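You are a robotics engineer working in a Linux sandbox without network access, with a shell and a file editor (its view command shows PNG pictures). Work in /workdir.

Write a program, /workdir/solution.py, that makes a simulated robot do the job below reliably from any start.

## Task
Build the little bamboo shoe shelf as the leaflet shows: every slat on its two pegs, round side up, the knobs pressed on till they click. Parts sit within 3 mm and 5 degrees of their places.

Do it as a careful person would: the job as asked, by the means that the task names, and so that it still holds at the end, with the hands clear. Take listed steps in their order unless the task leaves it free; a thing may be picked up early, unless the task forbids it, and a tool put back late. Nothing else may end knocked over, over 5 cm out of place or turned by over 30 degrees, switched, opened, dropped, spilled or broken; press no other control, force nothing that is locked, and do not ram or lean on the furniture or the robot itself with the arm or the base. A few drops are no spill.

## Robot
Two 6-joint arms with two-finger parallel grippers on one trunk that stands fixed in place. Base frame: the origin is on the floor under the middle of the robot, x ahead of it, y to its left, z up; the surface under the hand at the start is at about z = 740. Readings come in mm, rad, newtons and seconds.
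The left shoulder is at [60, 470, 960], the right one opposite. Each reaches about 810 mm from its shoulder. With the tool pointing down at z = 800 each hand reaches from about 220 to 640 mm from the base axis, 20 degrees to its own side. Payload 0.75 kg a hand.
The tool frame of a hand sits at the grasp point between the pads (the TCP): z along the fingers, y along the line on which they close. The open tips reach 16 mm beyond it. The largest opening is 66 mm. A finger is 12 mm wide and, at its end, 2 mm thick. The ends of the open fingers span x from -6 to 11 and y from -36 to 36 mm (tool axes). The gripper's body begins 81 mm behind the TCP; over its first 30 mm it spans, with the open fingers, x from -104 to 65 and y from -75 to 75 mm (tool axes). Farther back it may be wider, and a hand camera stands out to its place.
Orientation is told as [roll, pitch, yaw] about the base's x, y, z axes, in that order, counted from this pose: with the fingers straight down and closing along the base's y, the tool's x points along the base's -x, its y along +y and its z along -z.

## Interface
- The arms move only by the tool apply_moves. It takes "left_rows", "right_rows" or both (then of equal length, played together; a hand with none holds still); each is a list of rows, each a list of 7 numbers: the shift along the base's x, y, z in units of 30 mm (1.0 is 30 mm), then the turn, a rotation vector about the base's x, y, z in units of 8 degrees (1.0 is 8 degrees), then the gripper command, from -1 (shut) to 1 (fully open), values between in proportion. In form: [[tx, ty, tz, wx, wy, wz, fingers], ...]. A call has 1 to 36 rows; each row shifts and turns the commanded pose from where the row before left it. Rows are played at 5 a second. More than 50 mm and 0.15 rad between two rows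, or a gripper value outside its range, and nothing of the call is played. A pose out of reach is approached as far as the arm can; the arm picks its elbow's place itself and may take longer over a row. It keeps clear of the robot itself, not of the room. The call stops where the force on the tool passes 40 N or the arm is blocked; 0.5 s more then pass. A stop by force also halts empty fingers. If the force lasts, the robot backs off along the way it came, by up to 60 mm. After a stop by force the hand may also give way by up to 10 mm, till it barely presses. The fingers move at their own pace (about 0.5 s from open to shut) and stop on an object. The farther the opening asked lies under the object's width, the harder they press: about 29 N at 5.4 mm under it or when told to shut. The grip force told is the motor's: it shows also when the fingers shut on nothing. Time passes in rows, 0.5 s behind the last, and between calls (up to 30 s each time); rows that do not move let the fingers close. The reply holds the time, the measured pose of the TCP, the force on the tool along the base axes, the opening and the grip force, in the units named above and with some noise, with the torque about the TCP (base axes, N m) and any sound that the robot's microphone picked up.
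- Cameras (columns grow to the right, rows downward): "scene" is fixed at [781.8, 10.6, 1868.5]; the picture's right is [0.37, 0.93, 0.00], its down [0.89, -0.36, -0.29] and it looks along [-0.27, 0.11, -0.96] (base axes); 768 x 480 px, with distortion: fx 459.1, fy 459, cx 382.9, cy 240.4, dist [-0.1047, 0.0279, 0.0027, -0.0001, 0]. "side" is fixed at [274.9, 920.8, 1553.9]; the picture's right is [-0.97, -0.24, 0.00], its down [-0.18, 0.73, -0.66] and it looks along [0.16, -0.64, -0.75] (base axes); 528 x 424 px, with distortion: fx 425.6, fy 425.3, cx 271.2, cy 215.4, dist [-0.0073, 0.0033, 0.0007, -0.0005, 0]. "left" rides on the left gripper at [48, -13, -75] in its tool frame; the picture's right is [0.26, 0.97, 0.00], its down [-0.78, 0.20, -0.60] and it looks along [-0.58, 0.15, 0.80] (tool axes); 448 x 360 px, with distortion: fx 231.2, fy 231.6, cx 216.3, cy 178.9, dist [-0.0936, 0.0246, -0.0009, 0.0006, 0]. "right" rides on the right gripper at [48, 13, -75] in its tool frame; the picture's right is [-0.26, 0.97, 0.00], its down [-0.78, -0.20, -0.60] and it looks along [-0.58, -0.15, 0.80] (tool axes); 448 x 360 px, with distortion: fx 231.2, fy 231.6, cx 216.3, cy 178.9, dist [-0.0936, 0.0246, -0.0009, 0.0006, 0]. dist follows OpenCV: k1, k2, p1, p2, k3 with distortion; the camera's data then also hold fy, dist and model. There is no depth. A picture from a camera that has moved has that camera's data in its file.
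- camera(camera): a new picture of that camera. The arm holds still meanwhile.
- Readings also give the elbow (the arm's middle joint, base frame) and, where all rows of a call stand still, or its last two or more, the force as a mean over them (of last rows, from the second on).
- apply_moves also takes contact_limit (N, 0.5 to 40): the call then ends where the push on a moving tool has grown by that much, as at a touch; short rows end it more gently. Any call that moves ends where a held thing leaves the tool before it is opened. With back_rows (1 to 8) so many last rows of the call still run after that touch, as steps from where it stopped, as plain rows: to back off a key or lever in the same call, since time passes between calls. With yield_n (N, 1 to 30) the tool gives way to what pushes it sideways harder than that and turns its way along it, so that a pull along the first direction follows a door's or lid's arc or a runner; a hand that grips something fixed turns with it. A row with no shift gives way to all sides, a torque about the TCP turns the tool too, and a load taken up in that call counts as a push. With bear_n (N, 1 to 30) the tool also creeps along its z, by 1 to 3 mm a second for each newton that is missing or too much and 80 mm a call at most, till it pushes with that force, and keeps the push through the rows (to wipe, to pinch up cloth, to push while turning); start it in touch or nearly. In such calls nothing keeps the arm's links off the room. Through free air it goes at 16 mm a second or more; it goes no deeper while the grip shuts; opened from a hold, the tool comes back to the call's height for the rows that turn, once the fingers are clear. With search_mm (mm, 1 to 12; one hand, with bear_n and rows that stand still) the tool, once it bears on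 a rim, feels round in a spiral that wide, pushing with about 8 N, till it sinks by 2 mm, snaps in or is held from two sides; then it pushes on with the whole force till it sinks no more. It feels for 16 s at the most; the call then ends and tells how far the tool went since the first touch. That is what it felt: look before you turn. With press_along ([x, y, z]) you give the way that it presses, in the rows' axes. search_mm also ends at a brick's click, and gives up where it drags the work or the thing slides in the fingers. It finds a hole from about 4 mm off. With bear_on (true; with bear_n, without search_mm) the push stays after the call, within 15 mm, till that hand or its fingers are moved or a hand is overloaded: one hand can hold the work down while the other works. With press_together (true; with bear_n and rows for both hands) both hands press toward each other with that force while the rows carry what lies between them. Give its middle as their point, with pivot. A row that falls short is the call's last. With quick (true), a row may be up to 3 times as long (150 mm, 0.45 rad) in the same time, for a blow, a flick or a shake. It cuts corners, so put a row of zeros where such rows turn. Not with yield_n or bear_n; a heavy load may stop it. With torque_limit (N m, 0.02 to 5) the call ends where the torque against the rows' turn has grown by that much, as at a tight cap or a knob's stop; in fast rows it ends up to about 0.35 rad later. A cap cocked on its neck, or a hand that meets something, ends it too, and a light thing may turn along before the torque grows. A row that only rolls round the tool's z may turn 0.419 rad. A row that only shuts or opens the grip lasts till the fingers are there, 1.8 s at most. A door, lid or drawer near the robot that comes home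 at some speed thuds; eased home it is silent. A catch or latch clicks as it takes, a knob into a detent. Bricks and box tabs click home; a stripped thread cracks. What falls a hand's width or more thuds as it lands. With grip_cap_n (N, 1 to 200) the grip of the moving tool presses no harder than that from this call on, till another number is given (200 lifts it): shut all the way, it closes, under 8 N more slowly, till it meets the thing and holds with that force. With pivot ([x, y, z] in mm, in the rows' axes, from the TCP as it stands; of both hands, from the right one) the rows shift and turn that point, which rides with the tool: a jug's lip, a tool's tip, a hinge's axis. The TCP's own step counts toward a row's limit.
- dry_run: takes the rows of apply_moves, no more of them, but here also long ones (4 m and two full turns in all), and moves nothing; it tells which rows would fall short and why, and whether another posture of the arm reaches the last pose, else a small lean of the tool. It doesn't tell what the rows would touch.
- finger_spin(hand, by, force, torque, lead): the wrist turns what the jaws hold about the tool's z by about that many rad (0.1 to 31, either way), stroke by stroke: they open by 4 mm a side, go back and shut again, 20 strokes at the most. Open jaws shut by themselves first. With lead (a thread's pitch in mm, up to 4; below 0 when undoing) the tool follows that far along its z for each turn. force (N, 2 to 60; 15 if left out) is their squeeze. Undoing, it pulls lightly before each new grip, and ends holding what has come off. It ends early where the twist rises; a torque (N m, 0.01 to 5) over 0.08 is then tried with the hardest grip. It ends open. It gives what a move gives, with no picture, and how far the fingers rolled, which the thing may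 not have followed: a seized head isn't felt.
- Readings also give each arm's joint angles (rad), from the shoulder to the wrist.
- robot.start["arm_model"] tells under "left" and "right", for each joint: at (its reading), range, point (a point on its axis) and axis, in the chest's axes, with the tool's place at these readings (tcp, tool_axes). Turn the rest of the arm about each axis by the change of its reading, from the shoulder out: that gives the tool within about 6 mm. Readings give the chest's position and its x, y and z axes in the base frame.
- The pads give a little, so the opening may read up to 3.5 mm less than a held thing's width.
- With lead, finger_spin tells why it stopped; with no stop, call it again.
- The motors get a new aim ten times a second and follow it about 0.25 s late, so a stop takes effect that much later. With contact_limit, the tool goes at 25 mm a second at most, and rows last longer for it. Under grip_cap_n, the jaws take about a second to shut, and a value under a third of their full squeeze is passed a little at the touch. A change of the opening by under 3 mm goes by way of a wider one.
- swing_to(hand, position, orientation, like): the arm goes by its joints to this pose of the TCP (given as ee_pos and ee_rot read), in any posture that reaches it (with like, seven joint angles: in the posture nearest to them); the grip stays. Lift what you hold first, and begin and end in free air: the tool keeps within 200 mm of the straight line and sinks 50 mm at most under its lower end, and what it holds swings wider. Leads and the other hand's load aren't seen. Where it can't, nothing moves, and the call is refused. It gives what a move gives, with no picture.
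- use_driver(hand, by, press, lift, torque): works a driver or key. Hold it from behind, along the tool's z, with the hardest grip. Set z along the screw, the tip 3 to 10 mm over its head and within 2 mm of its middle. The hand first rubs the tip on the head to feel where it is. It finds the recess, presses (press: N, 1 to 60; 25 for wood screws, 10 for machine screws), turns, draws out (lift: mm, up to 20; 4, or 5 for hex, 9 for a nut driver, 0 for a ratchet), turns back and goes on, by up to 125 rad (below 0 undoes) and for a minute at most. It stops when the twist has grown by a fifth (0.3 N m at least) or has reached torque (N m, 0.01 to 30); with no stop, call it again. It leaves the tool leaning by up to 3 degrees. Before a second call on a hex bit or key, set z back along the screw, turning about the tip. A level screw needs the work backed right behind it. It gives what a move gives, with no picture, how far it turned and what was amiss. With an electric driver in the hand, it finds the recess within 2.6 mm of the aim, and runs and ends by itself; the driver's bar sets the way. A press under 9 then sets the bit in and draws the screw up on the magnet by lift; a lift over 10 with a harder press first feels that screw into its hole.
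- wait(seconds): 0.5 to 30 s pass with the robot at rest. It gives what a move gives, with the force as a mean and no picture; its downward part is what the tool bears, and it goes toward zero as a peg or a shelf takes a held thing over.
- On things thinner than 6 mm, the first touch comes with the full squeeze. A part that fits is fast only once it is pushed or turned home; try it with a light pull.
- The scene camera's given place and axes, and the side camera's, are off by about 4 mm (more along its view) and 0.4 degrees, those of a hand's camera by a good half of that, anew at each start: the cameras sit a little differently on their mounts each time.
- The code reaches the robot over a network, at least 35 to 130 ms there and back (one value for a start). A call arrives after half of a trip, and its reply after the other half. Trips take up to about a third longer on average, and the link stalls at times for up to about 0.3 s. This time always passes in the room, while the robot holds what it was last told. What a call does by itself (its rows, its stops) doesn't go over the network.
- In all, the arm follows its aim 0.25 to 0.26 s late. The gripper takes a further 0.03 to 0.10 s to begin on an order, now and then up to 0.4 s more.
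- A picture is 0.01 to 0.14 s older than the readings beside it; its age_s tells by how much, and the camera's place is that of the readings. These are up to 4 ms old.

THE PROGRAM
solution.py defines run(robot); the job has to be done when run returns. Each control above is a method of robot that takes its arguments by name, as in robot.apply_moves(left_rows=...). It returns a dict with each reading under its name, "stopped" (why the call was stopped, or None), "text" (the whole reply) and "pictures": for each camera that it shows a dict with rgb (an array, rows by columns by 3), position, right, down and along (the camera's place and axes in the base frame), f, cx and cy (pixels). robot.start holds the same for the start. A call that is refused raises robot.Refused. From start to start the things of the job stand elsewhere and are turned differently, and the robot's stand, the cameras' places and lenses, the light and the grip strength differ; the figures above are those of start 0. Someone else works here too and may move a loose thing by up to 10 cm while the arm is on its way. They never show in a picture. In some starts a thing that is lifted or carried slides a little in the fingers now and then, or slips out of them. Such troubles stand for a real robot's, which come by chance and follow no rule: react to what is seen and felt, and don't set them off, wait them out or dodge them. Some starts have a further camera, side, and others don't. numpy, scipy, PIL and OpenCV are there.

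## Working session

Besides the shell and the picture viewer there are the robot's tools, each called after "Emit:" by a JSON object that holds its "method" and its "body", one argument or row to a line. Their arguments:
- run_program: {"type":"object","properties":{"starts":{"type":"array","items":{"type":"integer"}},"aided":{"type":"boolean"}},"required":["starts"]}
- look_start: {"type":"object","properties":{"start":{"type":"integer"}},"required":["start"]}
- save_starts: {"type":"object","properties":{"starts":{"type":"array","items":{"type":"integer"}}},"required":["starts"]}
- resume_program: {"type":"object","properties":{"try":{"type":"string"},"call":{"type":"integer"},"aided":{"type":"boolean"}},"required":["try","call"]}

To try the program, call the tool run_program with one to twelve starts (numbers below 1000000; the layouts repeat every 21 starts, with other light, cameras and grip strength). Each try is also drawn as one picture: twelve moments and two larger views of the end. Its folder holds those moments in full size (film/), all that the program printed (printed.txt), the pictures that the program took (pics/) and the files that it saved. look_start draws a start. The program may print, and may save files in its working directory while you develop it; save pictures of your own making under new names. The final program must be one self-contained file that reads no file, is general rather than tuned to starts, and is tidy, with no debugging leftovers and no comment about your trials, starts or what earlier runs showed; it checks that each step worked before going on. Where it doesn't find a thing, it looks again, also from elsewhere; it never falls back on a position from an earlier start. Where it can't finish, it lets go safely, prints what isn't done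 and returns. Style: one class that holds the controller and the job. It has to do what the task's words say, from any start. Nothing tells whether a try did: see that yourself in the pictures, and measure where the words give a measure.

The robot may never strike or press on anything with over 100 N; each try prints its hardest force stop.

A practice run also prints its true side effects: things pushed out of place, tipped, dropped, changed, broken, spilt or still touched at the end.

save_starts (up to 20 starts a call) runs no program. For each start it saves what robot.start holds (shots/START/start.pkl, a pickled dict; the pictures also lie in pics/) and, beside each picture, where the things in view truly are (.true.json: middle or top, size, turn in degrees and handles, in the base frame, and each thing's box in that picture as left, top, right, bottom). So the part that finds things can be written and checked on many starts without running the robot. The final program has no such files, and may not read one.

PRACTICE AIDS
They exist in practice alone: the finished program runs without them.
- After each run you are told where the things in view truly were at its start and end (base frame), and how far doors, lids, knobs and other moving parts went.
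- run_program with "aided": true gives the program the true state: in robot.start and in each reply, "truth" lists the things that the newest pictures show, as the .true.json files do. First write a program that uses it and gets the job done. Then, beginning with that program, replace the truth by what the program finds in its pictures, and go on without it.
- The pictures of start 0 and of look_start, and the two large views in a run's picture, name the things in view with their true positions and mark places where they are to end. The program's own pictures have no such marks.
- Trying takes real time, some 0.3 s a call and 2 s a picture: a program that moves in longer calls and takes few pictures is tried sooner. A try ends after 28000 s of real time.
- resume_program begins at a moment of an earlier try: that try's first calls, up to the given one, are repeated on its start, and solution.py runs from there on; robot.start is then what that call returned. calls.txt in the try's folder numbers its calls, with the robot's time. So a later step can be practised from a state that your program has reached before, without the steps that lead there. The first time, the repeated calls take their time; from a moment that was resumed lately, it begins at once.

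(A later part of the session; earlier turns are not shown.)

```bash
cd /workdir && cat src/f_plan.py src/z_dev.py; cat ov.py dv.py sm.py lg.sh
```

```text
    # ------------------------------------------------------------ planning

    def part_boxes(self, part, pose=None):
        pose = self.pose(part) if pose is None else pose
        return [(pose @ shift(*centre), half) for centre, half in part.shape.boxes]

    def obstacles(self, without=None, coming=()):
        """Boxes of all that stands around, of the robot's stand and of the parts that will fill the coming seats."""
        boxes = self.leaflets + [(arm.shoulder @ shift(z=-180), np.array([110, 110, 130])) for arm in self.arms]
        for part in self.parts:
            if part is not without and not part.lost and not part.arm:
                boxes = boxes + self.part_boxes(part)
        for seat in coming:
            boxes = boxes + self.part_boxes(Record(shape=self.models[seat.kind]), self.seat_pose(seat))
        return boxes

    def room_around(self, part, poses, others):
        boxes = [box for other in others for box in self.part_boxes(other)]
        return ball_gaps(apply(poses, part.shape.balls[:, :3]), part.shape.balls[:, 3], boxes).min(-1)

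    def arm_gaps(self, arm, angles, opening, boxes, load=None):
        """For each posture, the least spare room of the hand, the forearm and the load; also that over clutter."""
        frames = self.true_links(arm, angles)
        balls = hand_balls(arm.side, opening)
        if load:
            balls = np.vstack([balls, np.c_[apply(self.own_pose(load), load.shape.balls[:, :3]), load.shape.balls[:, 3:]]])
        forearm = [(0, 0, z, 42, 8) for z in range(0, 300, 50)]
        centres = np.concatenate([apply(frames[6], balls[:, :3]), apply(frames[2], np.array(forearm)[:, :3])], -2)
        radii, margins = np.vstack([balls, forearm])[:, 3:].T
        height = centres[..., Z] - TABLE_Z - radii
        spare = np.minimum(ball_gaps(centres, radii, boxes), np.where(margins > 1, height, height + 4)) - margins
        if self.clutter is None:
            return spare.min(-1), spare.min(-1)
        return spare.min(-1), np.maximum(on_map(self.clutter, centres) - radii, height - 45).min(-1)

    def pose_costs(self, arm, tools, opening, lift, boxes):
        """How awkward it is to grasp or let go at each tool pose; infinite where the arm can't.

        Near a straight elbow the tool is hard to place finely.
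        """
        costs, which = np.full(len(tools), np.inf), np.arange(len(tools))
        wrists = tools[:, :3, 3] - HAND_LENGTH * tools[:, :3, 2] - arm.shoulder[:3, 3]
        which = which[norm(wrists, axis=1) < 625]
        costs[which] = 0
        for stage in (shift(z=lift) @ tools, tools @ shift(z=-BACK_OFF), tools):
            if len(which):
                angles = self.angles_for(arm, stage[which])
                spare = np.minimum(angles - JOINT_LOW, JOINT_HIGH - angles).min(1)
                costs[which] += np.where(spare > 0, 1.5 * np.square(np.maximum(1 - spare / 0.25, 0)), np.inf)
                costs[which] += 2.5 * np.square(np.maximum(1.05 - angles[:, 2], 0) / 0.6)
                angles, which = angles[spare > 0], which[spare > 0]
            if len(which):
                room, over_clutter = self.arm_gaps(arm, angles, opening, boxes)
                costs[which] += np.where(room > 0, np.maximum(1 - room / 3, 0) + np.clip(-over_clutter / 8, 0, 3), np.inf)
                which = which[room > 0]
        return costs

    def place_costs(self, arm, kind, places, tools, boxes, opening=None):
        """Costs, by place, grasp and symmetric turn of the part, of having the tool at its place."""
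        spins = self.grasps[kind].spins
        costs = [self.pose_costs(arm, (place.pose @ spins[None] @ tools[:, None]).reshape(-1, 4, 4),
                                 opening or WIDTH[kind] + 11, self.lift_height(kind), boxes)
                 for place in places]
        return np.reshape(costs, (len(places), len(tools), len(spins)))

    @staticmethod
    def seat_depth(kind):
        return {"slat": PEG_LENGTH, "post": POST_FOOT, "rail": POST_LENGTH - POST_SHOULDER,
                "knob": POST_LENGTH - POST_SHOULDER - RAIL_TOP}[kind]

    def lift_height(self, kind):
        return self.seat_depth(kind) + 22

    def place_at(self, seat):
        return Record(seat=seat, pose=self.seat_pose(seat), cost=0.0)

    def goals(self, kind):
        """Where parts of this kind go next: posts fill their seats in order, the far rail is best laid first."""
        for seats in self.steps:
            free = [self.place_at(seat) for seat in seats if seat.kind == kind and not seat.part]
            if free:
                if kind == "rail":
                    free[-1].cost = 6.0 * (len(free) > 1)
                return free[:1] if kind == "post" else free
        return []

    def stopovers(self, part, boxes):
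        """Places where a part can wait for another grasp: free holes for a post, else free spots of the table.

        A rail may also lie on the lower slats.
        """
        if part.kind == "post":
            return [self.place_at(seat) for seat in self.steps[1] + self.holder_seats if not seat.part][1:]
        x, y = np.array([*product(np.arange(self.table_front, 660, 10), range(-500, 501, 15))]).T
        balls, spots, rooms = part.shape.balls, [], []
        for yaw in {"slat": range(-90, 90, 15), "rail": range(-90, 90, 5), "knob": [0]}[part.kind]:
            poses = flat(x, y, yaw * DEG)
            centres = apply(poses, balls[:, :3])
            room = (on_map(self.clutter, centres) - balls[:, 3]).min(1) * (centres[..., X].min(1) >= self.table_front)
            if room.max() > 11:
                spots.append(poses[room > 11])
                gaps = ball_gaps(centres[room > 11], balls[:, 3], boxes + self.keep_clear)
                rooms.append(np.minimum(room[room > 11], gaps.min(1)))
        poses, room, places = np.concatenate(spots + [shift()[None]]), np.concatenate(rooms + [[0]]), []
        ends = apply(poses, np.array(MARKS[part.kind])[[0, -1]])
        merit = np.where(room > 11, np.minimum(room, 30) - np.abs(poses[:, Y, 3]) / 25, -np.inf)
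        while len(places) < 70 and merit.max() > -np.inf:
            best = merit.argmax()
            places.append(Record(seat=None, pose=poses[best], cost=max(0.0, 25 - room[best]) / 7))
            apart = [norm(ends - ends[best, order], axis=2).max(1) for order in ([0, 1], [1, 0])]
            merit[np.minimum(*apart) < 42] = -np.inf
        deck = self.pose(self.frame) @ shift(z=FRAME_TOP + SLAT_TOP)
        if part.kind == "rail" and all(seat.part for seat in self.steps[0]):
            if ball_gaps(apply(shift(z=8) @ deck, balls[:, :3]), balls[:, 3], boxes).min() > 0:
                places.append(Record(seat=None, pose=deck, cost=1.0))
        return places

    def use_costs(self, kind, places, boxes):
        """Costs, by arm, place and grasp, of setting a part down or taking it up again."""
        tools, index = np.unique(self.grasps[kind].held.round(6), axis=0, return_inverse=True)
        return np.array([self.place_costs(arm, kind, places, tools, boxes).min(2)[:, index.ravel()] for arm in self.arms])

    def onward_costs(self, part, relay, coming=(), detour=0.0):
        """What is left to do from the goals and, if relay, from stopovers; also from each arm's each grasp.

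        The part waits at its stopover till the coming seats are filled. Going straight to a goal costs the detour.
        """
        boxes, goals = self.obstacles(part, coming), self.goals(part.kind)
        places = goals + (self.stopovers(part, boxes) if relay else [])
        use, left = self.use_costs(part.kind, places, boxes), np.where(np.arange(len(places)) < len(goals), 0, np.inf)
        for _ in range(2):
            once_held = (use + left[:, None]).min(1) + self.grasps[part.kind].cost
            from_there = (use + once_held[:, None]).min((0, 2)) + [place.cost + 5 for place in places]
            left[len(goals):] = from_there[len(goals):]
        left[:len(goals)] = [goal.cost + detour for goal in goals]
        use = self.use_costs(part.kind, places, self.obstacles(part)) if coming else use
        return Record(places=places, left=left, once_held=(use + left[:, None]).min(1))

    def pick_costs(self, part, coming=()):
        """Costs of taking a part where it is, by arm, grasp and symmetric turn."""
        table, boxes = self.grasps[part.kind], self.obstacles(part, coming)
        costs = np.zeros((2, len(table.cost), len(table.spins)))
        for (number, arm), opening in product(enumerate(self.arms), np.unique(table.opening)):
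            same = table.opening == opening
            costs[number, same] = self.place_costs(arm, part.kind, [Record(pose=self.pose(part))],
                                                   table.approach[same], boxes, opening)[0]
        return costs + table.cost[:, None]

    def plan_move(self, part, onward):
        """The cheapest arm and grasp for a part; after setbacks with it, chance varies the choice."""
        total = self.pick_costs(part) + onward.once_held[..., None]
        for shape in ((2, 1, 1), (total.shape[1], 1), total.shape[2]):
            total += 1.5 * min(part.setbacks, 4) * self.random.random(shape)
        number, grasp, spin = np.unravel_index(total.argmin(), total.shape)
        return Record(cost=total.min(), part=part, arm=self.arms[number], grasp=grasp,
                      spin=self.grasps[part.kind].spins[spin], onward=onward)

    def plan_put(self, arm, onward):
        """The best place, and turn of the part there, for the load as it really sits in the fingers."""
        part = arm.load
        costs = self.place_costs(arm, part.kind, onward.places, inv(self.own_pose(part))[None], self.obstacles(part))
        costs = costs[:, 0] + onward.left[:, None]
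        place, spin = np.unravel_index(costs.argmin(), costs.shape)
        return Record(cost=costs.min(), place=onward.places[place], spin=self.grasps[part.kind].spins[spin])

    def travel(self, arm, goal):
        """Moves to these joint readings through free air, raising the arm or going round as far as needed."""
        if (np.minimum(goal - JOINT_LOW, JOINT_HIGH - goal) < -JOINT_SLACK).any():
            raise Trouble(f"the {arm.name} arm can't reach")
        amounts = np.array([*product((0, 0.06, 0.14, 0.25, 0.4, 0.6), repeat=2)])[..., None]
        ends, boxes, best = np.array([arm.angles, goal]), self.obstacles(), Record(cost=np.inf)
        for scatter in (0, 0.4, 0.4, 0.7, 0.7, 1, 1):
            ways = [0, -1, 0.3, 0, 0.7, 0] + scatter * self.random.standard_normal((len(amounts), 2, 6))
            vias = np.clip(ends + amounts * ways, np.minimum(JOINT_LOW, ends), np.maximum(JOINT_HIGH, ends))
            routes = np.concatenate([0 * vias[:, :1] + arm.angles, vias, 0 * vias[:, :1] + goal], 1)
            postures = np.concatenate([np.linspace(routes[:, leg], routes[:, leg + 1], count, axis=1)
                                       for leg, count in enumerate((14, 30, 14))], 1)
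            room = np.minimum(*self.arm_gaps(arm, postures, arm.opening if arm.load else arm.asked, boxes, arm.load))
            steps = norm(np.diff(links(postures)[-1][..., :3, 3], axis=1), axis=2)
            squeeze = np.maximum(np.minimum(room[:, [0, -1]].min(1), 10) - room.min(1), 0)
            cost = (steps * (1 + np.square(np.maximum(26 - room[:, 1:], 0) / 4))).sum(1) + 1000 * squeeze
            k = cost.argmin()
            if cost[k] < best.cost:
                best = Record(cost=cost[k], route=routes[k], squeeze=squeeze[k], room=room[k].min())
            if best.squeeze < 1.5:
                break
        if best.squeeze > 3 and best.room < 0:
            raise Trouble(f"no free way for the {arm.name} arm")
        self.follow(arm, [b for a, b in zip(best.route, best.route[1:]) if np.abs(b - a).max() > 1e-6] or [goal])
        arm.command = arm.shoulder @ links(arm.angles + arm.way * FRICTION)[-1]


# ======== development only
import pickle, time, traceback, os, sys, functools
np.set_printoptions(suppress=True, linewidth=200, precision=2)
class Dev:
    limit=4800; n=0; calls=0; f=None; t0=time.time(); log=[]
def L(*a):
    if Dev.f is None: Dev.f=open('dev.txt','w')
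    print(*a,file=Dev.f,flush=True)
def nm(b): return f"{b.kind}{b.number//6}"
def overlay(view,sc=2):
    im=cv2.resize(np.ascontiguousarray(view.picture['rgb'][:,:,::-1]),None,fx=sc,fy=sc,interpolation=cv2.INTER_CUBIC)
    if hasattr(view,'edges'):
        for u,g in zip(view.edges.pixel,view.good):
            cv2.circle(im,tuple(int(round(((x+.5)*sc-.5)*8)) for x in u),6,(0,255,0) if g else (0,0,255),-1,cv2.LINE_AA,3)
    return im[::-1,::-1] if view.camera.arm else im
import io
class Pk(pickle.Pickler):
    def persistent_id(s,o): return s.ids.get(id(o))
def dumps(b):
    f=io.BytesIO(); p=Pk(f); p.ids={id(v):k for k,v in b.models.items()}; p.dump({k:v for k,v in vars(b).items() if k not in('robot','models','grasps')}); return f.getvalue()
def loads(data,robot=None):
    b=ShelfBuilder.__new__(ShelfBuilder); Dev.models=getattr(Dev,'models',None) or models(); b.models=Dev.models; b.grasps={k:grasp_table(k) for k in WIDTH}; b.robot=robot
    u=pickle.Unpickler(io.BytesIO(data)); u.persistent_load=lambda k:b.models[k]; vars(b).update(u.load()); return b
def wrap(name):
    def deco(f):
        old=getattr(ShelfBuilder,name)
        setattr(ShelfBuilder,name,lambda self,*a,**k:f(old,self,*a,**k))
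    return deco
@wrap('look')
def _(old,self,name,watched=()):
    before=dumps(self); t=time.process_time(); v=old(self,name,watched); Dev.n+=1
    bodies=self.visible_bodies(v); S=v.support
    if not getattr(Dev,'off',0):
        os.makedirs('st',exist_ok=True); pic=dict(v.picture); pic['rgb']=cv2.imencode('.png',pic['rgb'])[1]
        pickle.dump((before,pic,name,[(w.number,s) for w,s in watched]),open(f'st/{Dev.n:03d}.pkl','wb'))
    L(f'  look#{Dev.n} c{Dev.calls} {name} agree {self.agreement([b for b in bodies if not b.arm],S):.2f} n{len(S)}',' '.join(f'{nm(b)}:{S[b.number].share:.2f}/{S[b.number].worst:.2f}/{S[b.number].points}' for b in bodies if b.number in S and (S[b.number].share<.55 or any(b is w for w,_ in watched))),f'{time.process_time()-t:.1f}s')
    return v
class Late(Exception): pass
class Spy:
    def __init__(s,r): s.r=r; s.start=r.start; s.Refused=r.Refused
    def __getattr__(s,k):
        def f(**kw):
            if time.time()-Dev.t0>Dev.limit: raise Late
            rep=getattr(s.r,k)(**kw); Dev.calls+=1
            Dev.log.append((k,kw,{a:b for a,b in rep.items() if a not in('pictures',)}))
            extra={a:b for a,b in rep.items() if not a.startswith(('left_','right_','chest')) and 'joints allow' not in a and a not in('text','time_s','pictures','truth') and b}
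            if extra and k!='dry_run': L('  !!',Dev.calls,extra)
            if k=='camera' and kw['camera']=='scene' and not os.path.exists('scene.pkl'): pickle.dump((s.start,rep),open('scene.pkl','wb'))
            return rep
        return f
def dev_run(robot,body):
    b=ShelfBuilder(Spy(robot))
    try: body(b)
    except Exception: L(traceback.format_exc()); print(traceback.format_exc().splitlines()[-1])
    finish(b)
def finish(b):
    pickle.dump(dumps(b),open('end.pkl','wb')); print('seated',[sum(bool(s.part) for s in st) for st in b.steps],'calls',Dev.calls)
    pickle.dump(Dev.log,open('calls.pkl','wb')); L('real',round(time.time()-Dev.t0),'cpu',round(time.process_time()),'seated',[sum(bool(s.part) for s in st) for st in b.steps])
def f1(v,k=1): return '['+' '.join(f'{x:.{k}f}' for x in np.ravel(v))+']'
def g6(v): return f1(v[:3])+f1(np.array(v[3:])/DEG)
def lastF(arm):
    r=[x[2] for x in Dev.log if x[0]=='apply_moves'][-1]; return f1(r.get(arm.name+'_mean force',r[arm.name+'_ft_force']),0)
@wrap('straight_to')
def _(old,self,arm,tool,*a):
    e0=gap(tool,self.tool(arm)); r=old(self,arm,tool,*a); L(f'    to c{Dev.calls} {g6(e0)} left {g6(gap(tool,self.tool(arm)))} F{lastF(arm)}'); return r
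@wrap('travel')
def _(old,self,arm,goal):
    c=Dev.calls; r=old(self,arm,goal); L(f'   travel {arm.name} c{c}-{Dev.calls} q{f1(goal,2)} left {g6(gap(self.true_links(arm,goal)[-1],self.true_links(arm,arm.angles)[-1]))}'); return r
@wrap('set_opening')
def _(old,self,arm,o):
    r=old(self,arm,o); L(f'   opening {o:.0f} c{Dev.calls} -> {arm.opening} {r[arm.name+"_finger_force"]}'); return r
@wrap('pick')
def _(old,self,m):
    pickle.dump(dumps(self),open(f'b{Dev.calls:04d}.pkl','wb')) if not getattr(Dev,'off',0) else 0
    t=self.grasps[m.part.kind]; G=t.held[m.grasp]; L(f'PICK c{Dev.calls} {nm(m.part)} at {f1(self.pose(m.part)[:3,3],0)} {m.arm.name} cost {m.cost:.1f} tcp {f1(G[:3,3],0)} tilt {np.arccos(-G[2,2])*np.sign(-G[2,0])/DEG:.0f} skew {t.skew[m.grasp]/DEG:.0f} lean {t.lean[m.grasp]/DEG:.0f} t{time.time()-Dev.t0:.0f}'); return old(self,m)
@wrap('put')
def _(old,self,arm,p):
    s=p.place.seat; L(f'PUT c{Dev.calls} {nm(arm.load)} {s.name[0]+f1(s.name[1:],0) if s else "table"+f1([*p.place.pose[:2,3],heading(p.place.pose)/DEG],0)} cost {p.cost:.1f}'); return old(self,arm,p)
@wrap('check_load')
def _(old,self,arm,*s):
    part=arm.load; a=self.own_pose(part)@shift(); c=inv(a)@shift(*PAD)
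    try: return old(self,arm,*s)
    finally:
        if part.arm: L(f'   load moved {g6(gap(self.own_pose(part)@c,shift(*PAD)))} open {arm.opening}')
@wrap('report')
def _(old,self,arm,plan): L(f'   SEAT off {f1(self.load_errors(arm,plan))} F{lastF(arm)}')
@wrap('ease_to')
def _(old,self,arm,tool,*a):
    c=Dev.calls; Dev.tr=[]; e0=gap(tool,self.tool(arm)); old(self,arm,tool,*a); L(f'    ease c{c}-{Dev.calls} {f1(e0[:3])}>'+''.join(f1(gap(tool,t)[:3]) for t in Dev.tr)+f1(gap(tool,self.tool(arm))[3:]/DEG))
@wrap('follow')
def _(old,self,arm,*a):
    r=old(self,arm,*a); getattr(Dev,'tr',[]).append(self.tool(arm)); return r
@wrap('sight')
def _(old,self,arm,part):
    a=self.pose(part)
    try: return old(self,arm,part)
    finally: L(f'   sight moved {g6(gap(self.pose(part),a))}'+(f' seat {g6(gap(self.pose(part),self.pose(part.seat.base)@part.seat.place))}' if part.seat else ''))
@wrap('note')
def _(old,self,t): L('TROUBLE',Dev.calls,t)
@wrap('survey')
def _(old,self):
    a={p.number:(p.lost,None if p.lost else self.pose(p)) for p in self.parts}; old(self)
    L('SURVEY',Dev.calls,[(nm(p),'lost' if p.lost else f1([*self.pose(p)[:3,3],heading(self.pose(p))/DEG],0)) for p in self.parts if p.lost or (Dev.calls>9 and (a[p.number][0] or norm(gap(a[p.number][1],self.pose(p))[:3])>3))])
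def resume(robot,path,body):
    Dev.calls=int(path[-8:-4]); Dev.n=500
    b=loads(pickle.load(open('/workdir/runs/'+path,'rb')),Spy(robot))
    try: body(b)
    except Exception: L(traceback.format_exc()); print(traceback.format_exc().splitlines()[-1])
    finish(b)
exec(open('/workdir/dv.py').read())
run,cols,sc=sys.argv[1],int(sys.argv[2]),float(sys.argv[3]); ims=[]
for n in sys.argv[4:]:
    r=run
    if ':' in n: r,n=n.split(':')
    raw=n.endswith('r'); k=int(n.rstrip('r')); b,name,w=st(r,k); v=b.look(name,w)
    if raw: v=Record(picture=v.picture,camera=v.camera)
    elif b.visible_bodies(v): m=b.mean; b.fit(v,b.visible_bodies(v),m)
    im=np.ascontiguousarray(overlay(v)); im=cv2.resize(im,(int(896*sc),int(720*sc)) if cols>1 else None,fx=sc,fy=sc,interpolation=cv2.INTER_AREA); cv2.putText(im,r[-7:]+':'+n,(4,16),0,.6,(0,255,255),2); ims.append(im)
while len(ims)%cols: ims.append(ims[0]*0)
cv2.imwrite('/workdir/v/a.png',np.vstack([np.hstack(ims[i:i+cols]) for i in range(0,len(ims),cols)]))
exec(open('/workdir/main.py').read()); _src=open('/workdir/src/z_dev.py').read()
exec(_src[:_src.index("@wrap('look')")]+_src[_src.index("def f1("):_src.index("def lastF")])
class Fake:
    def __init__(s,pic,name): s.p={name:pic}
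    def camera(s,camera): return {'pictures':s.p}
def st(run,n):
    before,pic,name,w=pickle.load(open(f'/workdir/runs/{run}/st/{n:03d}.pkl','rb'))
    if pic['rgb'].ndim<3: pic['rgb']=cv2.imdecode(pic['rgb'],1)
    b=loads(before,Fake(pic,name))
    by={p.number:p for p in b.parts}; return b,name,[(by[k],s) for k,s in w]
import sys,re
for r in sys.argv[1:]:
    out=[];
    for l in open(f'runs/{r}/dev.txt'):
        if l.startswith('PICK'):
            m=re.match(r'PICK c(\d+) (\w+) at \[(.*?)\] (\w)\w+ cost (\S+) tcp \S+ \S+ \S+ tilt (\S+) skew (\S+) lean (\S+)',l); out.append(f'\n c{m[1]} {m[2]} {m[4]} t{m[6]}'+(f' sk{m[7]}' if m[7]!='0' else '')+(f' ln{m[8]}' if m[8]!='0' else ''))
        elif l.startswith('PUT'): out.append(' >'+re.match(r'PUT c\d+ \w+ (.*?\])',l)[1].replace('frame','').replace('table','T')+' ')
        elif 'SEAT' in l: out.append('.')
        elif l.startswith('TROUBLE'): out.append(' !'+l.split()[1]+' '+' '.join(l.split()[2:])[:28])
    t=''.join(out).split('\n')[1:]
    print('==',r,'|'.join(x for x in t if not ('slat' in x and x.endswith(' .'))))
#!/bin/bash
# lg.sh run startpattern [n]
sed -n "/$2/,\$p" runs/$1/dev.txt | grep -v '^  File\|^    [a-z_]*[.(]\|\^\|^    try\|^    def\|^    raise\|^    return' | cut -c1-${4:-160} | head -${3:-60}
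```

```bash
cd /workdir && ls runs | tail -20 && ./lg.sh 015_start11 'PICK.*knob' 110 170
```

```text
009_start3
010_start3
011_start3
012_start3
013_start3
013_start8
014_start3
015_start11
015_start12
015_start13
015_start14
015_start15
015_start16
015_start17
015_start18
015_start19
015_start20
015_start3
015_start8
w
PICK c482 knob41 at [584 -136 740] right cost 0.7 tcp [8 0 19] tilt -24 skew 0 lean 0 t2238
   travel right c482-484 q[0.62 0.75 1.32 -0.19 0.71 -2.67] left [4.0 3.0 18.3][1.4 -2.2 0.1]
  look#164 c485 right agree 0.84 n7 knob41:0.80/0.80/50 1.8s
   sight moved [0.0 0.1 0.0][0.0 -0.0 0.2]
    to c486 [13.0 5.7 -2.4][1.4 -2.2 0.7] left [-0.5 1.2 0.4][0.2 0.1 -0.1] F[-12 -8 2]
  look#165 c487 right agree 0.74 n6 knob41:0.87/0.78/47 knob42:0.29/0.29/28 1.8s
   sight moved [-0.1 -0.0 0.0][-0.0 -0.0 0.3]
    to c488 [11.9 4.7 -28.9][0.2 0.0 0.2] left [2.4 1.5 -1.2][-0.5 -0.0 0.2] F[-13 -9 3]
    to c489 [2.4 1.5 -1.2][-0.5 -0.0 0.2] left [1.3 -1.2 2.1][0.0 -0.0 -0.1] F[-14 -11 3]
    to c490 [1.3 -1.2 2.1][0.0 -0.0 -0.1] left [-2.1 0.3 -1.2][-0.0 -0.2 0.4] F[-4 -3 -5]
   opening 0 c491 -> 22.5 33.4
    to c492 [0.0 0.0 40.0][0.0 0.0 0.0] left [-0.7 1.5 2.5][0.2 -0.1 0.1] F[-2 -1 -6]
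  look#166 c493 right agree 0.87 n6 knob41:0.83/0.63/46 0.3s
   load moved [1.4 0.5 -2.6][0.2 0.3 0.0] open 22.5
PUT c493 knob41 frame[-68 -145 163] cost 0.0
   travel right c493-494 q[1.07 0.37 1.43 -0.31 1.11 -2.22] left [-2.6 -3.0 -4.3][0.4 0.9 -0.4]
  look#167 c495 right agree 0.91 n13 frame23:0.99/0.98/155 knob41:0.73/0.50/45 1.2s
   load moved [1.0 0.3 -1.3][0.2 2.2 -0.9] open 22.5
    to c496 [-2.6 -2.6 -20.2][-0.1 3.2 -1.4] left [-0.2 -0.7 -2.7][-0.5 -0.0 0.6] F[1 3 5]
  look#168 c497 right agree 0.93 n12 frame23:1.00/1.00/126 knob41:0.63/0.44/46 1.2s
   load moved [-0.0 0.1 -0.1][-0.1 -0.8 -0.1] open 22.5
    ease c497-498 [-0.4 -0.5 -10.6]>[0.1 -0.8 -0.1][0.1 0.5 -0.4]
  look#169 c499 right agree 0.95 n12 frame23:1.00/1.00/110 knob41:0.62/0.50/45 1.1s
   load moved [-0.1 0.9 -2.7][-1.0 -9.8 -0.2] open 22.5
    ease c499-503 [0.1 0.0 -3.8]>[-0.1 -1.1 -3.4][-0.9 0.3 -3.4][-0.3 -0.4 -3.3][-0.6 -0.5 -3.2][-0.4 0.3 -0.0]
  look#170 c504 right agree 0.90 n16 frame23:0.98/0.97/161 knob41:0.63/0.52/52 1.3s
   load moved [-2.3 -1.5 1.7][3.4 -3.7 1.4] open 22.5
    ease c504-506 [0.2 -1.0 -1.2]>[2.9 2.4 10.6][-0.8 -0.3 -1.4][-0.0 -0.1 -0.0]
  look#171 c507 right agree 0.92 n15 frame23:0.97/0.94/166 knob41:0.73/0.65/52 0.6s
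   load moved [0.2 -0.1 -0.5][0.9 -0.4 0.0] open 22.5
    to c508 [-0.3 -0.4 -11.0][-0.6 -0.5 -0.5] left [-0.7 -2.2 -9.3][-0.7 0.9 -0.4] F[1 2 12]
  look#172 c509 right agree 0.93 n17 frame23:0.98/0.97/164 knob41:0.71/0.70/52 0.6s
   load moved [0.4 -0.2 -0.1][0.7 -0.4 -0.2] open 22.2
   SEAT off [1.5 2.9 22.2] F[1 2 12]
    to c510 [0.0 0.0 4.8][0.0 0.0 0.0] left [1.4 1.6 4.6][0.6 -0.6 0.0] F[-1 -4 -4]
  look#173 c511 right agree 0.91 n15 frame23:0.98/0.96/165 knob41:0.74/0.68/50 0.5s
   load moved [0.2 -0.0 -0.4][0.1 0.3 0.4] open 22.1
    ease c511-514 [-0.3 -0.9 -0.9]>[0.5 1.2 9.1][-0.7 -1.2 -0.2][0.7 -0.4 0.2][-0.2 0.1 0.1]
  look#174 c515 right agree 0.91 n15 frame23:0.97/0.94/162 knob41:0.75/0.68/51 0.5s
   load moved [-0.0 0.0 0.0][-0.1 0.0 0.0] open 22.1
    to c516 [1.2 -0.2 -8.8][-0.1 0.1 0.2] left [-0.5 1.5 0.1][0.2 -0.3 0.1] F[1 3 4]
  !! 517 {'heard': 'snap'}
    to c517 [-0.5 1.5 -13.9][0.2 -0.3 0.1] left [-1.0 -1.2 -7.8][-0.9 0.8 0.2] F[1 2 11]
  look#175 c518 right agree 0.89 n15 frame23:0.98/0.96/167 knob41:0.80/0.80/51 0.4s
   load moved [0.3 0.1 -0.5][0.7 0.7 0.2] open 22.1
   SEAT off [0.3 1.5 6.4] F[1 2 11]
   SEAT off [0.6 1.9 6.3] F[0 2 12]
   SEAT off [2.9 3.4 6.1] F[1 3 16]
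   SEAT off [6.3 4.8 6.0] F[1 2 22]
   SEAT off [10.7 6.3 1.5] F[0 -2 29]
  !! 523 {'heard': 'pop'}
   opening 34 c523 -> 32.4 0.1
    to c524 [-35.3 -6.9 41.6][0.0 0.0 0.0] left [13.1 8.4 46.2][4.6 -3.9 -0.1] F[5 9 -1]
  look#176 c525 right agree 0.72 n12 rail30:0.48/0.28/157 slat35:0.52/0.46/29 knob41:0.57/0.39/56 2.5s
   sight moved [0.1 0.4 -0.9][4.4 -2.8 -1.2] seat [-0.8 0.8 -0.8][4.4 -2.8 -1.2]
PICK c525 knob42 at [637 -152 740] right cost 1.4 tcp [-3 0 22] tilt 32 skew 0 lean 0 t2487
   travel right c525-526 q[0.48 0.80 1.28 0.10 0.53 -0.14] left [-0.6 6.2 7.0][-2.1 5.7 -3.0]
  look#177 c527 right agree 0.91 n3 knob42:0.91/0.71/57 0.3s
   sight moved [0.0 0.0 0.0][0.0 -0.0 0.6]
    to c528 [8.7 12.4 -13.2][-2.2 5.6 -2.4] left [0.7 0.1 2.2][0.4 -0.1 -0.6] F[-15 -9 2]
  look#178 c529 right agree 0.93 n3 knob42:0.93/0.75/61 0.2s
   sight moved [-0.0 0.0 0.0][0.0 -0.0 -0.0]
    to c530 [15.1 9.1 -24.9][0.4 -0.1 -0.7] left [0.9 -1.1 1.9][0.1 0.0 -0.2] F[-17 -10 4]
   opening 0 c531 -> 21.4 33.4
    to c532 [0.0 0.0 40.0][0.0 0.0 0.0] left [-1.6 -0.5 0.6][-0.0 0.3 0.0] F[18 9 -6]
  look#179 c533 right agree 1.00 n3 knob42:0.58/0.50/62 0.8s
   load moved [-0.8 0.0 -0.8][0.2 -0.1 -0.0] open 21.4
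PUT c533 knob42 frame[68 -145 163] cost 0.4
   travel right c533-534 q[0.63 0.63 1.03 0.47 1.13 -0.94] left [-2.1 -3.0 -2.7][-1.3 -1.0 -0.6]
  look#180 c535 right agree 0.89 n12 frame23:0.87/0.85/52 knob42:0.46/0.39/63 1.1s
   load moved [0.1 0.0 -0.2][0.0 -0.3 0.0] open 21.4
TROUBLE 535 the held knob can't be made out
    to c536 [0.0 0.0 40.0][0.0 0.0 0.0] left [-1.3 0.0 4.3][0.3 -0.4 0.6] F[-17 -11 -6]
   travel right c536-538 q[-1.35 -0.30 1.75 0.00 1.69 0.00] left [-2.3 -2.3 -20.1][1.3 -1.1 -0.9]
  look#181 c539 scene agree 0.92 n17 holder24:0.50/0.48/108 knob41:0.47/0.47/19 0.4s
SURVEY 539 [('knob42', '[119 -727 1103 -109]')]
PUT c539 knob42 frame[68 -145 163] cost 0.5
   travel right c539-541 q[0.63 0.64 1.02 0.46 1.14 -0.94] left [0.6 2.7 19.8][1.0 -1.6 -0.3]
  look#182 c542 right agree 0.84 n12 frame23:0.87/0.83/68 slat35:0.54/0.50/54 knob42:0.35/0.33/65 2.9s
   load moved [-0.0 0.0 0.0][-0.0 -0.0 0.0] open 21.4
TROUBLE 542 the held knob can't be made out
    to c543 [0.0 0.0 40.0][0.0 0.0 0.0] left [-1.3 -1.8 -1.2][-0.0 -0.2 0.2] F[-2 -1 -8]
   travel right c543-545 q[-1.35 -0.30 1.75 0.00 1.69 0.00] left [-1.7 -5.3 -15.5][1.5 -1.0 -1.2]
  look#183 c546 scene agree 0.93 n17 holder24:0.52/0.48/109 0.4s
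SURVEY 546 [('knob42', '[118 -723 1099 -108]')]
PUT c546 knob42 table[271 -50 0] cost 5.3
   travel right c546-548 q[1.24 0.89 1.11 -0.31 1.59 2.48] left [2.6 6.7 14.8][1.8 -0.2 -0.2]
  look#184 c549 right agree 0.85 n6 knob42:0.52/0.38/63 2.0s
   load moved [0.0 -0.1 -0.2][0.1 -0.2 -0.0] open 21.4
    to c550 [2.4 5.7 -22.4][1.9 -0.1 -0.1] left [-0.7 1.5 -0.2][0.3 -0.3 0.4] F[-5 -16 4]
    to c551 [-0.7 1.5 -8.7][0.3 -0.3 0.4] left [-0.9 -2.0 -4.4][-0.5 -0.2 -0.2] F[-5 -15 7]
  !! 552 {'right hand out of reach, approached as far as the arm can': "row 1 (row 1: the arm would meet the robot's body; short by 4.0 mm and 0.017 rad)"}
TROUBLE 552 the right arm stopped: right hand out of reach, approached as far as the arm can
    to c553 [0.0 0.0 40.0][0.0 0.0 0.0] left [2.3 3.4 12.6][1.5 0.1 0.1] F[4 10 -6]
   travel right c553-555 q[-1.35 -0.30 1.75 0.00 1.69 0.00] left [2.4 -6.3 -6.1][0.8 1.5 0.3]
  look#185 c556 scene agree 0.92 n17 holder24:0.51/0.48/109 0.4s
SURVEY 556 [('knob42', '[115 -721 1089 -109]')]
PUT c556 knob42 frame[68 -145 163] cost 0.5
   travel right c556-558 q[0.63 0.64 1.02 0.46 1.14 -0.94] left [0.5 0.9 18.1][1.2 -1.5 -0.0]
  look#186 c559 right agree 0.85 n12 frame23:0.84/0.76/74 slat35:0.48/0.43/58 knob42:0.34/0.22/64 3.1s
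   load moved [-0.0 -0.0 0.0][-0.0 -0.0 0.0] open 21.4
TROUBLE 559 the held knob can't be made out
    to c560 [0.0 0.0 40.0][0.0 0.0 0.0] left [-1.1 -2.2 -0.7][-0.3 0.3 0.3] F[-2 -3 -7]
   travel right c560-561 q[0.48 0.88 1.09 0.09 0.64 -0.14] left [6.8 5.6 1.9][1.8 -0.1 -0.1]
  !! 562 {'stopped': "stopped in row 16 (right hand): the force on the tool changed by as much as was asked; the commanded pose now lies on the row's line, as far along a
   opening 36 c563 -> 36.3 0.0
    to c564 [-24.9 -14.1 47.0][0.0 0.0 0.0] left [0.3 0.1 1.3][0.3 -0.4 -0.1] F[16 9 -5]
   travel right c564-566 q[-1.35 -0.30 1.75 0.00 1.69 0.00] left [-3.9 -2.1 -15.1][1.8 0.1 0.7]
  look#187 c567 scene agree 0.93 n17 holder24:0.51/0.48/108 0.5s
SURVEY 567 [('knob42', '[638 -151 740 0]')]
```

```bash
cd /workdir && ls runs/015_start11 runs/015_start11/pics | head -60; cat runs/015_start11/printed.txt | head -40; ls shots | head -30; cat shots/11/pics/*scene*.true.json | head -c 5000
```

```text
runs/015_start11:
b0025.pkl
b0049.pkl
b0074.pkl
b0098.pkl
b0119.pkl
b0242.pkl
b0268.pkl
b0287.pkl
b0315.pkl
b0343.pkl
b0368.pkl
b0402.pkl
b0429.pkl
b0455.pkl
b0482.pkl
b0525.pkl
b0567.pkl
calls.pkl
calls.txt
dev.txt
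end.pkl
film
film.png
pics
printed.txt
scene.pkl
solution.py
st

runs/015_start11/pics:
000_left.json
000_left.png
000_right.json
000_right.png
000_scene.json
000_scene.png
000_side.json
000_side.png
007_scene.json
007_scene.png
010_left.json
010_left.png
012_left.json
012_left.png
015_left.json
015_left.png
017_left.json
017_left.png
023_right.json
023_right.png
025_right.json
025_right.png
028_right.json
028_right.png
030_right.json
030_right.png
037_right.json
037_right.png
039_right.json
Setting down: the right arm stopped: stopped in row 16 (right hand): the force on the tool changed by as much as was asked; the commanded pose now lies on the row's line, as far along as the tool got
seated [5, 4, 2, 1, 0] calls 597
0
1
10
11
12
13
14
15
16
17
18
19
2
20
3
4
5
6
7
8
9
{"time_s": 0.0, "things": [{"name": "shelf frame", "centre": [424.0, 96.0, 763.0], "size": [324.0, 190.0, 46.0], "yaw": -91.0, "tilt": 0, "foot_top_z": [740.0, 786.0], "box": [294, 201, 469, 312]}, {"name": "bamboo slat", "centre": [605.0, 348.0, 744.0], "size": [23.0, 170.0, 9.0], "yaw": 177.0, "tilt": 0, "foot_top_z": [740.0, 749.0], "box": [474, 325, 562, 343]}, {"name": "bamboo slat", "centre": [374.0, -110.0, 744.0], "size": [23.0, 170.0, 9.0], "yaw": -89.0, "tilt": 0, "foot_top_z": [740.0, 749.0], "box": [265, 200, 284, 286]}, {"name": "bamboo slat", "centre": [383.0, 340.0, 744.0], "size": [23.0, 170.0, 9.0], "yaw": -94.0, "tilt": 0, "foot_top_z": [740.0, 749.0], "box": [490, 182, 509, 265]}, {"name": "bamboo slat", "centre": [379.0, -169.0, 744.0], "size": [23.0, 170.0, 9.0], "yaw": -96.0, "tilt": 0, "foot_top_z": [740.0, 749.0], "box": [239, 206, 253, 291]}, {"name": "bamboo slat", "centre": [330.0, 403.0, 744.0], "size": [23.0, 170.0, 9.0], "yaw": -90.0, "tilt": 0, "foot_top_z": [740.0, 749.0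], "box": [514, 153, 537, 236]}, {"name": "bamboo slat", "centre": [378.0, -232.0, 744.0], "size": [23.0, 170.0, 9.0], "yaw": -87.0, "tilt": 0, "foot_top_z": [740.0, 749.0], "box": [208, 251, 225, 294]}, {"name": "bamboo slat", "centre": [363.0, 453.0, 744.0], "size": [23.0, 170.0, 9.0], "yaw": -90.0, "tilt": 0, "foot_top_z": [740.0, 749.0], "box": [540, 166, 565, 250]}, {"name": "bamboo slat", "centre": [363.0, -278.0, 744.0], "size": [23.0, 170.0, 9.0], "yaw": -90.0, "tilt": 0, "foot_top_z": [740.0, 749.0], "box": [183, 204, 200, 289]}, {"name": "bamboo slat", "centre": [340.0, 534.0, 744.0], "size": [23.0, 170.0, 9.0], "yaw": -96.0, "tilt": 0, "foot_top_z": [740.0, 749.0], "box": [581, 152, 597, 234]}, {"name": "bamboo slat", "centre": [362.0, -346.0, 744.0], "size": [23.0, 170.0, 9.0], "yaw": 92.0, "tilt": 0, "foot_top_z": [740.0, 749.0], "box": [149, 208, 169, 292]}, {"name": "top rail", "centre": [286.0, 121.0, 755.0], "size": [324.0, 28.0, 30.0], "yaw": -89.0, "tilt": 0, "foot_top_z": [740.0, 770.0], "box": [304, 169, 467, 204]}, {"name": "top rail", "centre": [568.0, 63.0, 755.0], "size": [324.0, 28.0, 30.0], "yaw": -90.0, "tilt": 0, "foot_top_z": [740.0, 770.0], "box": [287, 315, 456, 347]}, {"name": "bamboo post", "centre": [526.0, 483.0, 829.0], "size": [23.0, 24.0, 164.0], "yaw": -90.0, "tilt": 0, "foot_top_z": [747.0, 911.0], "box": [578, 274, 614, 292]}, {"name": "bamboo post", "centre": [525.0, 427.0, 829.0], "size": [23.0, 24.0, 164.0], "yaw": -90.0, "tilt": 0, "foot_top_z": [747.0, 911.0], "box": [549, 277, 582, 294]}, {"name": "bamboo post", "centre": [525.0, 371.0, 829.0], "size": [23.0, 24.0, 164.0], "yaw": -90.0, "tilt": 0, "foot_top_z": [747.0, 911.0], "box": [521, 281, 551, 298]}]}
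```

```bash
cd /workdir && python3 - <<'E'
import json,glob
seen=set()
for f in sorted(glob.glob('shots/*/pics/*.true.json')):
    for t in json.load(open(f))['things']:
        k=(t['name'],tuple(t['foot_top_z']))
        if k not in seen: seen.add(k); print(f,t)
E
for s in 11 12 13 14 15 16 17 18 19 20; do echo == $s; grep -h -B1 -A2 "heard" runs/015_start$s/dev.txt | cut -c1-130 | head -24; done
```

```text
shots/0/pics/000_left.true.json {'name': 'shelf frame', 'centre': [436.0, 130.0, 763.0], 'size': [324.0, 190.0, 46.0], 'yaw': -93.0, 'tilt': 0, 'foot_top_z': [740.0, 786.0], 'box': [48, 2, 255, 166]}
shots/0/pics/000_left.true.json {'name': 'bamboo slat', 'centre': [347.0, 336.0, 744.0], 'size': [23.0, 170.0, 9.0], 'yaw': -90.0, 'tilt': 0, 'foot_top_z': [740.0, 749.0], 'box': [252, 24, 308, 127]}
shots/0/pics/000_left.true.json {'name': 'top rail', 'centre': [300.0, 139.0, 755.0], 'size': [324.0, 28.0, 30.0], 'yaw': -88.0, 'tilt': 0, 'foot_top_z': [740.0, 770.0], 'box': [59, -14, 274, 55]}
shots/0/pics/000_left.true.json {'name': 'bamboo post', 'centre': [513.0, 549.0, 829.0], 'size': [23.0, 24.0, 164.0], 'yaw': -92.0, 'tilt': 0, 'foot_top_z': [747.0, 911.0]}
== 11
    to c516 [1.2 -0.2 -8.8][-0.1 0.1 0.2] left [-0.5 1.5 0.1][0.2 -0.3 0.1] F[1 3 4]
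  !! 517 {'heard': 'snap'}
    to c517 [-0.5 1.5 -13.9][0.2 -0.3 0.1] left [-1.0 -1.2 -7.8][-0.9 0.8 0.2] F[1 2 11]
  look#175 c518 right agree 0.89 n15 frame23:0.98/0.96/167 knob41:0.80/0.80/51 0.4s
--
   SEAT off [10.7 6.3 1.5] F[0 -2 29]
  !! 523 {'heard': 'pop'}
   opening 34 c523 -> 32.4 0.1
    to c524 [-35.3 -6.9 41.6][0.0 0.0 0.0] left [13.1 8.4 46.2][4.6 -3.9 -0.1] F[5 9 -1]
--
    to c586 [-0.4 0.3 -9.7][-0.3 0.1 0.1] left [0.8 -0.0 -0.2][-0.2 -0.1 -0.2] F[5 3 5]
  !! 587 {'heard': 'snap'}
    to c587 [0.8 -0.0 -14.2][-0.2 -0.1 -0.2] left [-0.9 -2.2 -7.6][-0.8 0.4 0.1] F[10 8 13]
  look#194 c588 right agree 0.90 n14 frame23:0.92/0.83/88 knob43:0.62/0.62/48 0.4s
--
   SEAT off [5.4 7.8 4.2] F[8 4 31]
  !! 593 {'heard': 'pop'}
   opening 34 c593 -> 33.8 0.5
    to c594 [-5.6 -24.3 49.0][0.0 0.0 0.0] left [9.3 6.4 50.4][4.1 -3.2 -1.1] F[13 12 2]
== 12
== 13
== 14
    to c464 [-1.4 0.8 -10.6][-0.6 0.7 -0.9] left [1.7 -1.7 2.4][-0.2 -0.1 0.0] F[-6 -12 -1]
  !! 465 {'heard': 'snap'}
    to c465 [1.7 -1.7 -11.6][-0.2 -0.1 0.0] left [-3.6 0.2 -6.5][-0.4 1.1 -0.1] F[6 12 16]
  look#156 c466 right agree 0.91 n12 frame23:0.96/0.89/162 knob42:0.58/0.33/53 1.1s
--
   SEAT off [6.8 4.5 3.5] F[4 10 31]
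  !! 471 {'right hand out of reach, approached as far as the arm can': "row 1 (row 1: the arm can't take that pose from this postu
TROUBLE 471 the right arm stopped: right hand out of reach, approached as far as the arm can
    to c472 [0.0 0.0 40.0][0.0 0.0 0.0] left [9.0 7.1 33.2][-0.7 0.5 0.0] F[-6 -10 -4]
== 15
== 16
    to c354 [-0.1 0.2 -10.5][-0.6 0.3 -0.1] left [-0.7 1.5 1.0][0.5 -0.0 0.1] F[-2 -2 2]
  !! 355 {'heard': 'snap'}
    to c355 [-0.7 1.5 -13.0][0.5 -0.0 0.1] left [-1.9 -2.1 -7.2][-1.0 0.3 0.3] F[4 6 12]
  look#123 c356 right agree 0.94 n10 frame23:0.98/0.97/111 knob41:0.65/0.64/49 0.4s
--
   SEAT off [6.6 8.2 2.8] F[0 -2 30]
  !! 361 {'heard': 'pop'}
   opening 34 c361 -> 34.0 0.3
    to c362 [-6.7 -25.9 48.1][0.0 0.0 0.0] left [5.3 8.8 47.7][4.9 -2.4 -0.8] F[8 10 -2]
--
    to c387 [0.4 0.3 -8.3][-0.1 0.4 -0.0] left [0.2 -0.1 -0.2][-0.0 -0.0 -0.1] F[1 3 4]
  !! 388 {'heard': 'snap'}
    to c388 [0.2 -0.1 -14.2][-0.0 -0.0 -0.1] left [0.1 -1.2 -5.8][-0.4 -0.1 0.1] F[1 1 9]
  look#132 c389 right agree 0.97 n9 frame23:0.98/0.95/118 knob41:0.70/0.65/46 0.4s
--
   SEAT off [5.3 8.0 -5.2] F[4 3 29]
  !! 394 {'heard': 'pop'}
   opening 34 c394 -> 33.7 0.6
    to c395 [0.6 -18.5 51.8][0.0 0.0 0.0] left [4.0 7.7 43.9][4.5 -1.9 -0.5] F[6 8 -3]
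--
    to c407 [0.4 5.6 -33.6][0.8 -0.3 -0.2] left [0.1 0.4 1.6][0.3 -0.3 -0.1] F[2 2 5]
  !! 408 {'heard': 'snap'}
   opening 0 c408 -> 22.9 33.1
    to c409 [0.0 0.0 40.0][0.0 0.0 0.0] left [-1.2 -2.1 0.5][0.0 0.1 0.1] F[-1 1 -7]
== 17
    to c394 [-0.2 -0.2 -7.3][0.5 -0.1 -0.4] left [1.2 -1.2 -2.2][0.0 0.2 0.3] F[12 15 2]
  !! 395 {'heard': 'snap'}
    to c395 [1.2 -1.2 -16.2][0.0 0.2 0.3] left [-3.7 0.7 -8.9][-1.1 0.6 -0.3] F[8 9 18]
  look#136 c396 right agree 0.87 n16 frame23:0.91/0.67/145 slat36:0.53/0.53/40 knob41:0.40/0.09/52 1.1s
--
   SEAT off [7.1 1.4 0.8] F[2 -3 29]
  !! 421 {'heard': 'pop'}
   opening 34 c421 -> 33.7 0.7
    to c422 [-0.6 -13.8 53.2][0.0 0.0 0.0] left [8.5 -1.0 29.8][2.1 -2.4 -0.5] F[-1 0 -6]
--
TROUBLE 423 a knob isn't where it was
  !! 424 {'heard': 'thud, thud'}
   opening 34 c424 -> 33.3 0.0
    to c425 [1.6 -12.0 53.7][0.0 0.0 0.0] left [2.1 2.3 2.1][-0.0 -0.3 0.0] F[-0 1 -6]
== 18
   SEAT off [1.3 0.9 6.7] F[2 2 10]
  !! 496 {'heard': 'snap'}
   SEAT off [1.0 1.4 5.6] F[0 2 11]
   SEAT off [2.2 3.4 5.2] F[3 5 16]
--
   SEAT off [7.2 7.6 2.6] F[2 1 30]
  !! 500 {'heard': 'pop'}
   opening 34 c500 -> 34.0 0.4
    to c501 [-8.0 -22.3 49.6][0.0 0.0 0.0] left [4.8 11.6 47.7][4.8 -2.6 -0.3] F[9 11 -2]
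--
   load moved [0.0 0.1 -0.1][0.2 -0.1 0.0] open 22.5
  !! 523 {'heard': 'snap'}
    ease c522-526 [-0.1 0.8 -8.9]>[-0.7 -0.7 -7.2][-0.8 -0.7 -6.7][-0.1 -1.5 -6.7][-2.0 -1.1 -6.2][-0.8 0.7 -0.4]
  look#173 c527 right agree 0.95 n12 frame23:0.97/0.92/125 knob44:0.52/0.45/52 1.0s
== 19
== 20
    to c378 [0.1 -0.7 -8.8][-0.3 0.2 -0.3] left [0.2 -0.9 -1.6][-0.1 0.0 -0.1] F[2 1 4]
  !! 379 {'heard': 'snap'}
    to c379 [0.2 -0.9 -15.6][-0.1 0.0 -0.1] left [-1.2 -1.4 -6.8][-0.8 0.3 0.2] F[3 4 15]
  look#128 c380 right agree 0.88 n8 frame23:0.98/0.89/110 rail30:0.48/0.48/65 knob41:0.70/0.58/53 0.4s
```

```bash
cd /workdir && OMP_NUM_THREADS=1 python3 ov.py 015_start11 3 0.7 177r 178r 179r 178 179 180 && echo ok
```

```text
ok
```

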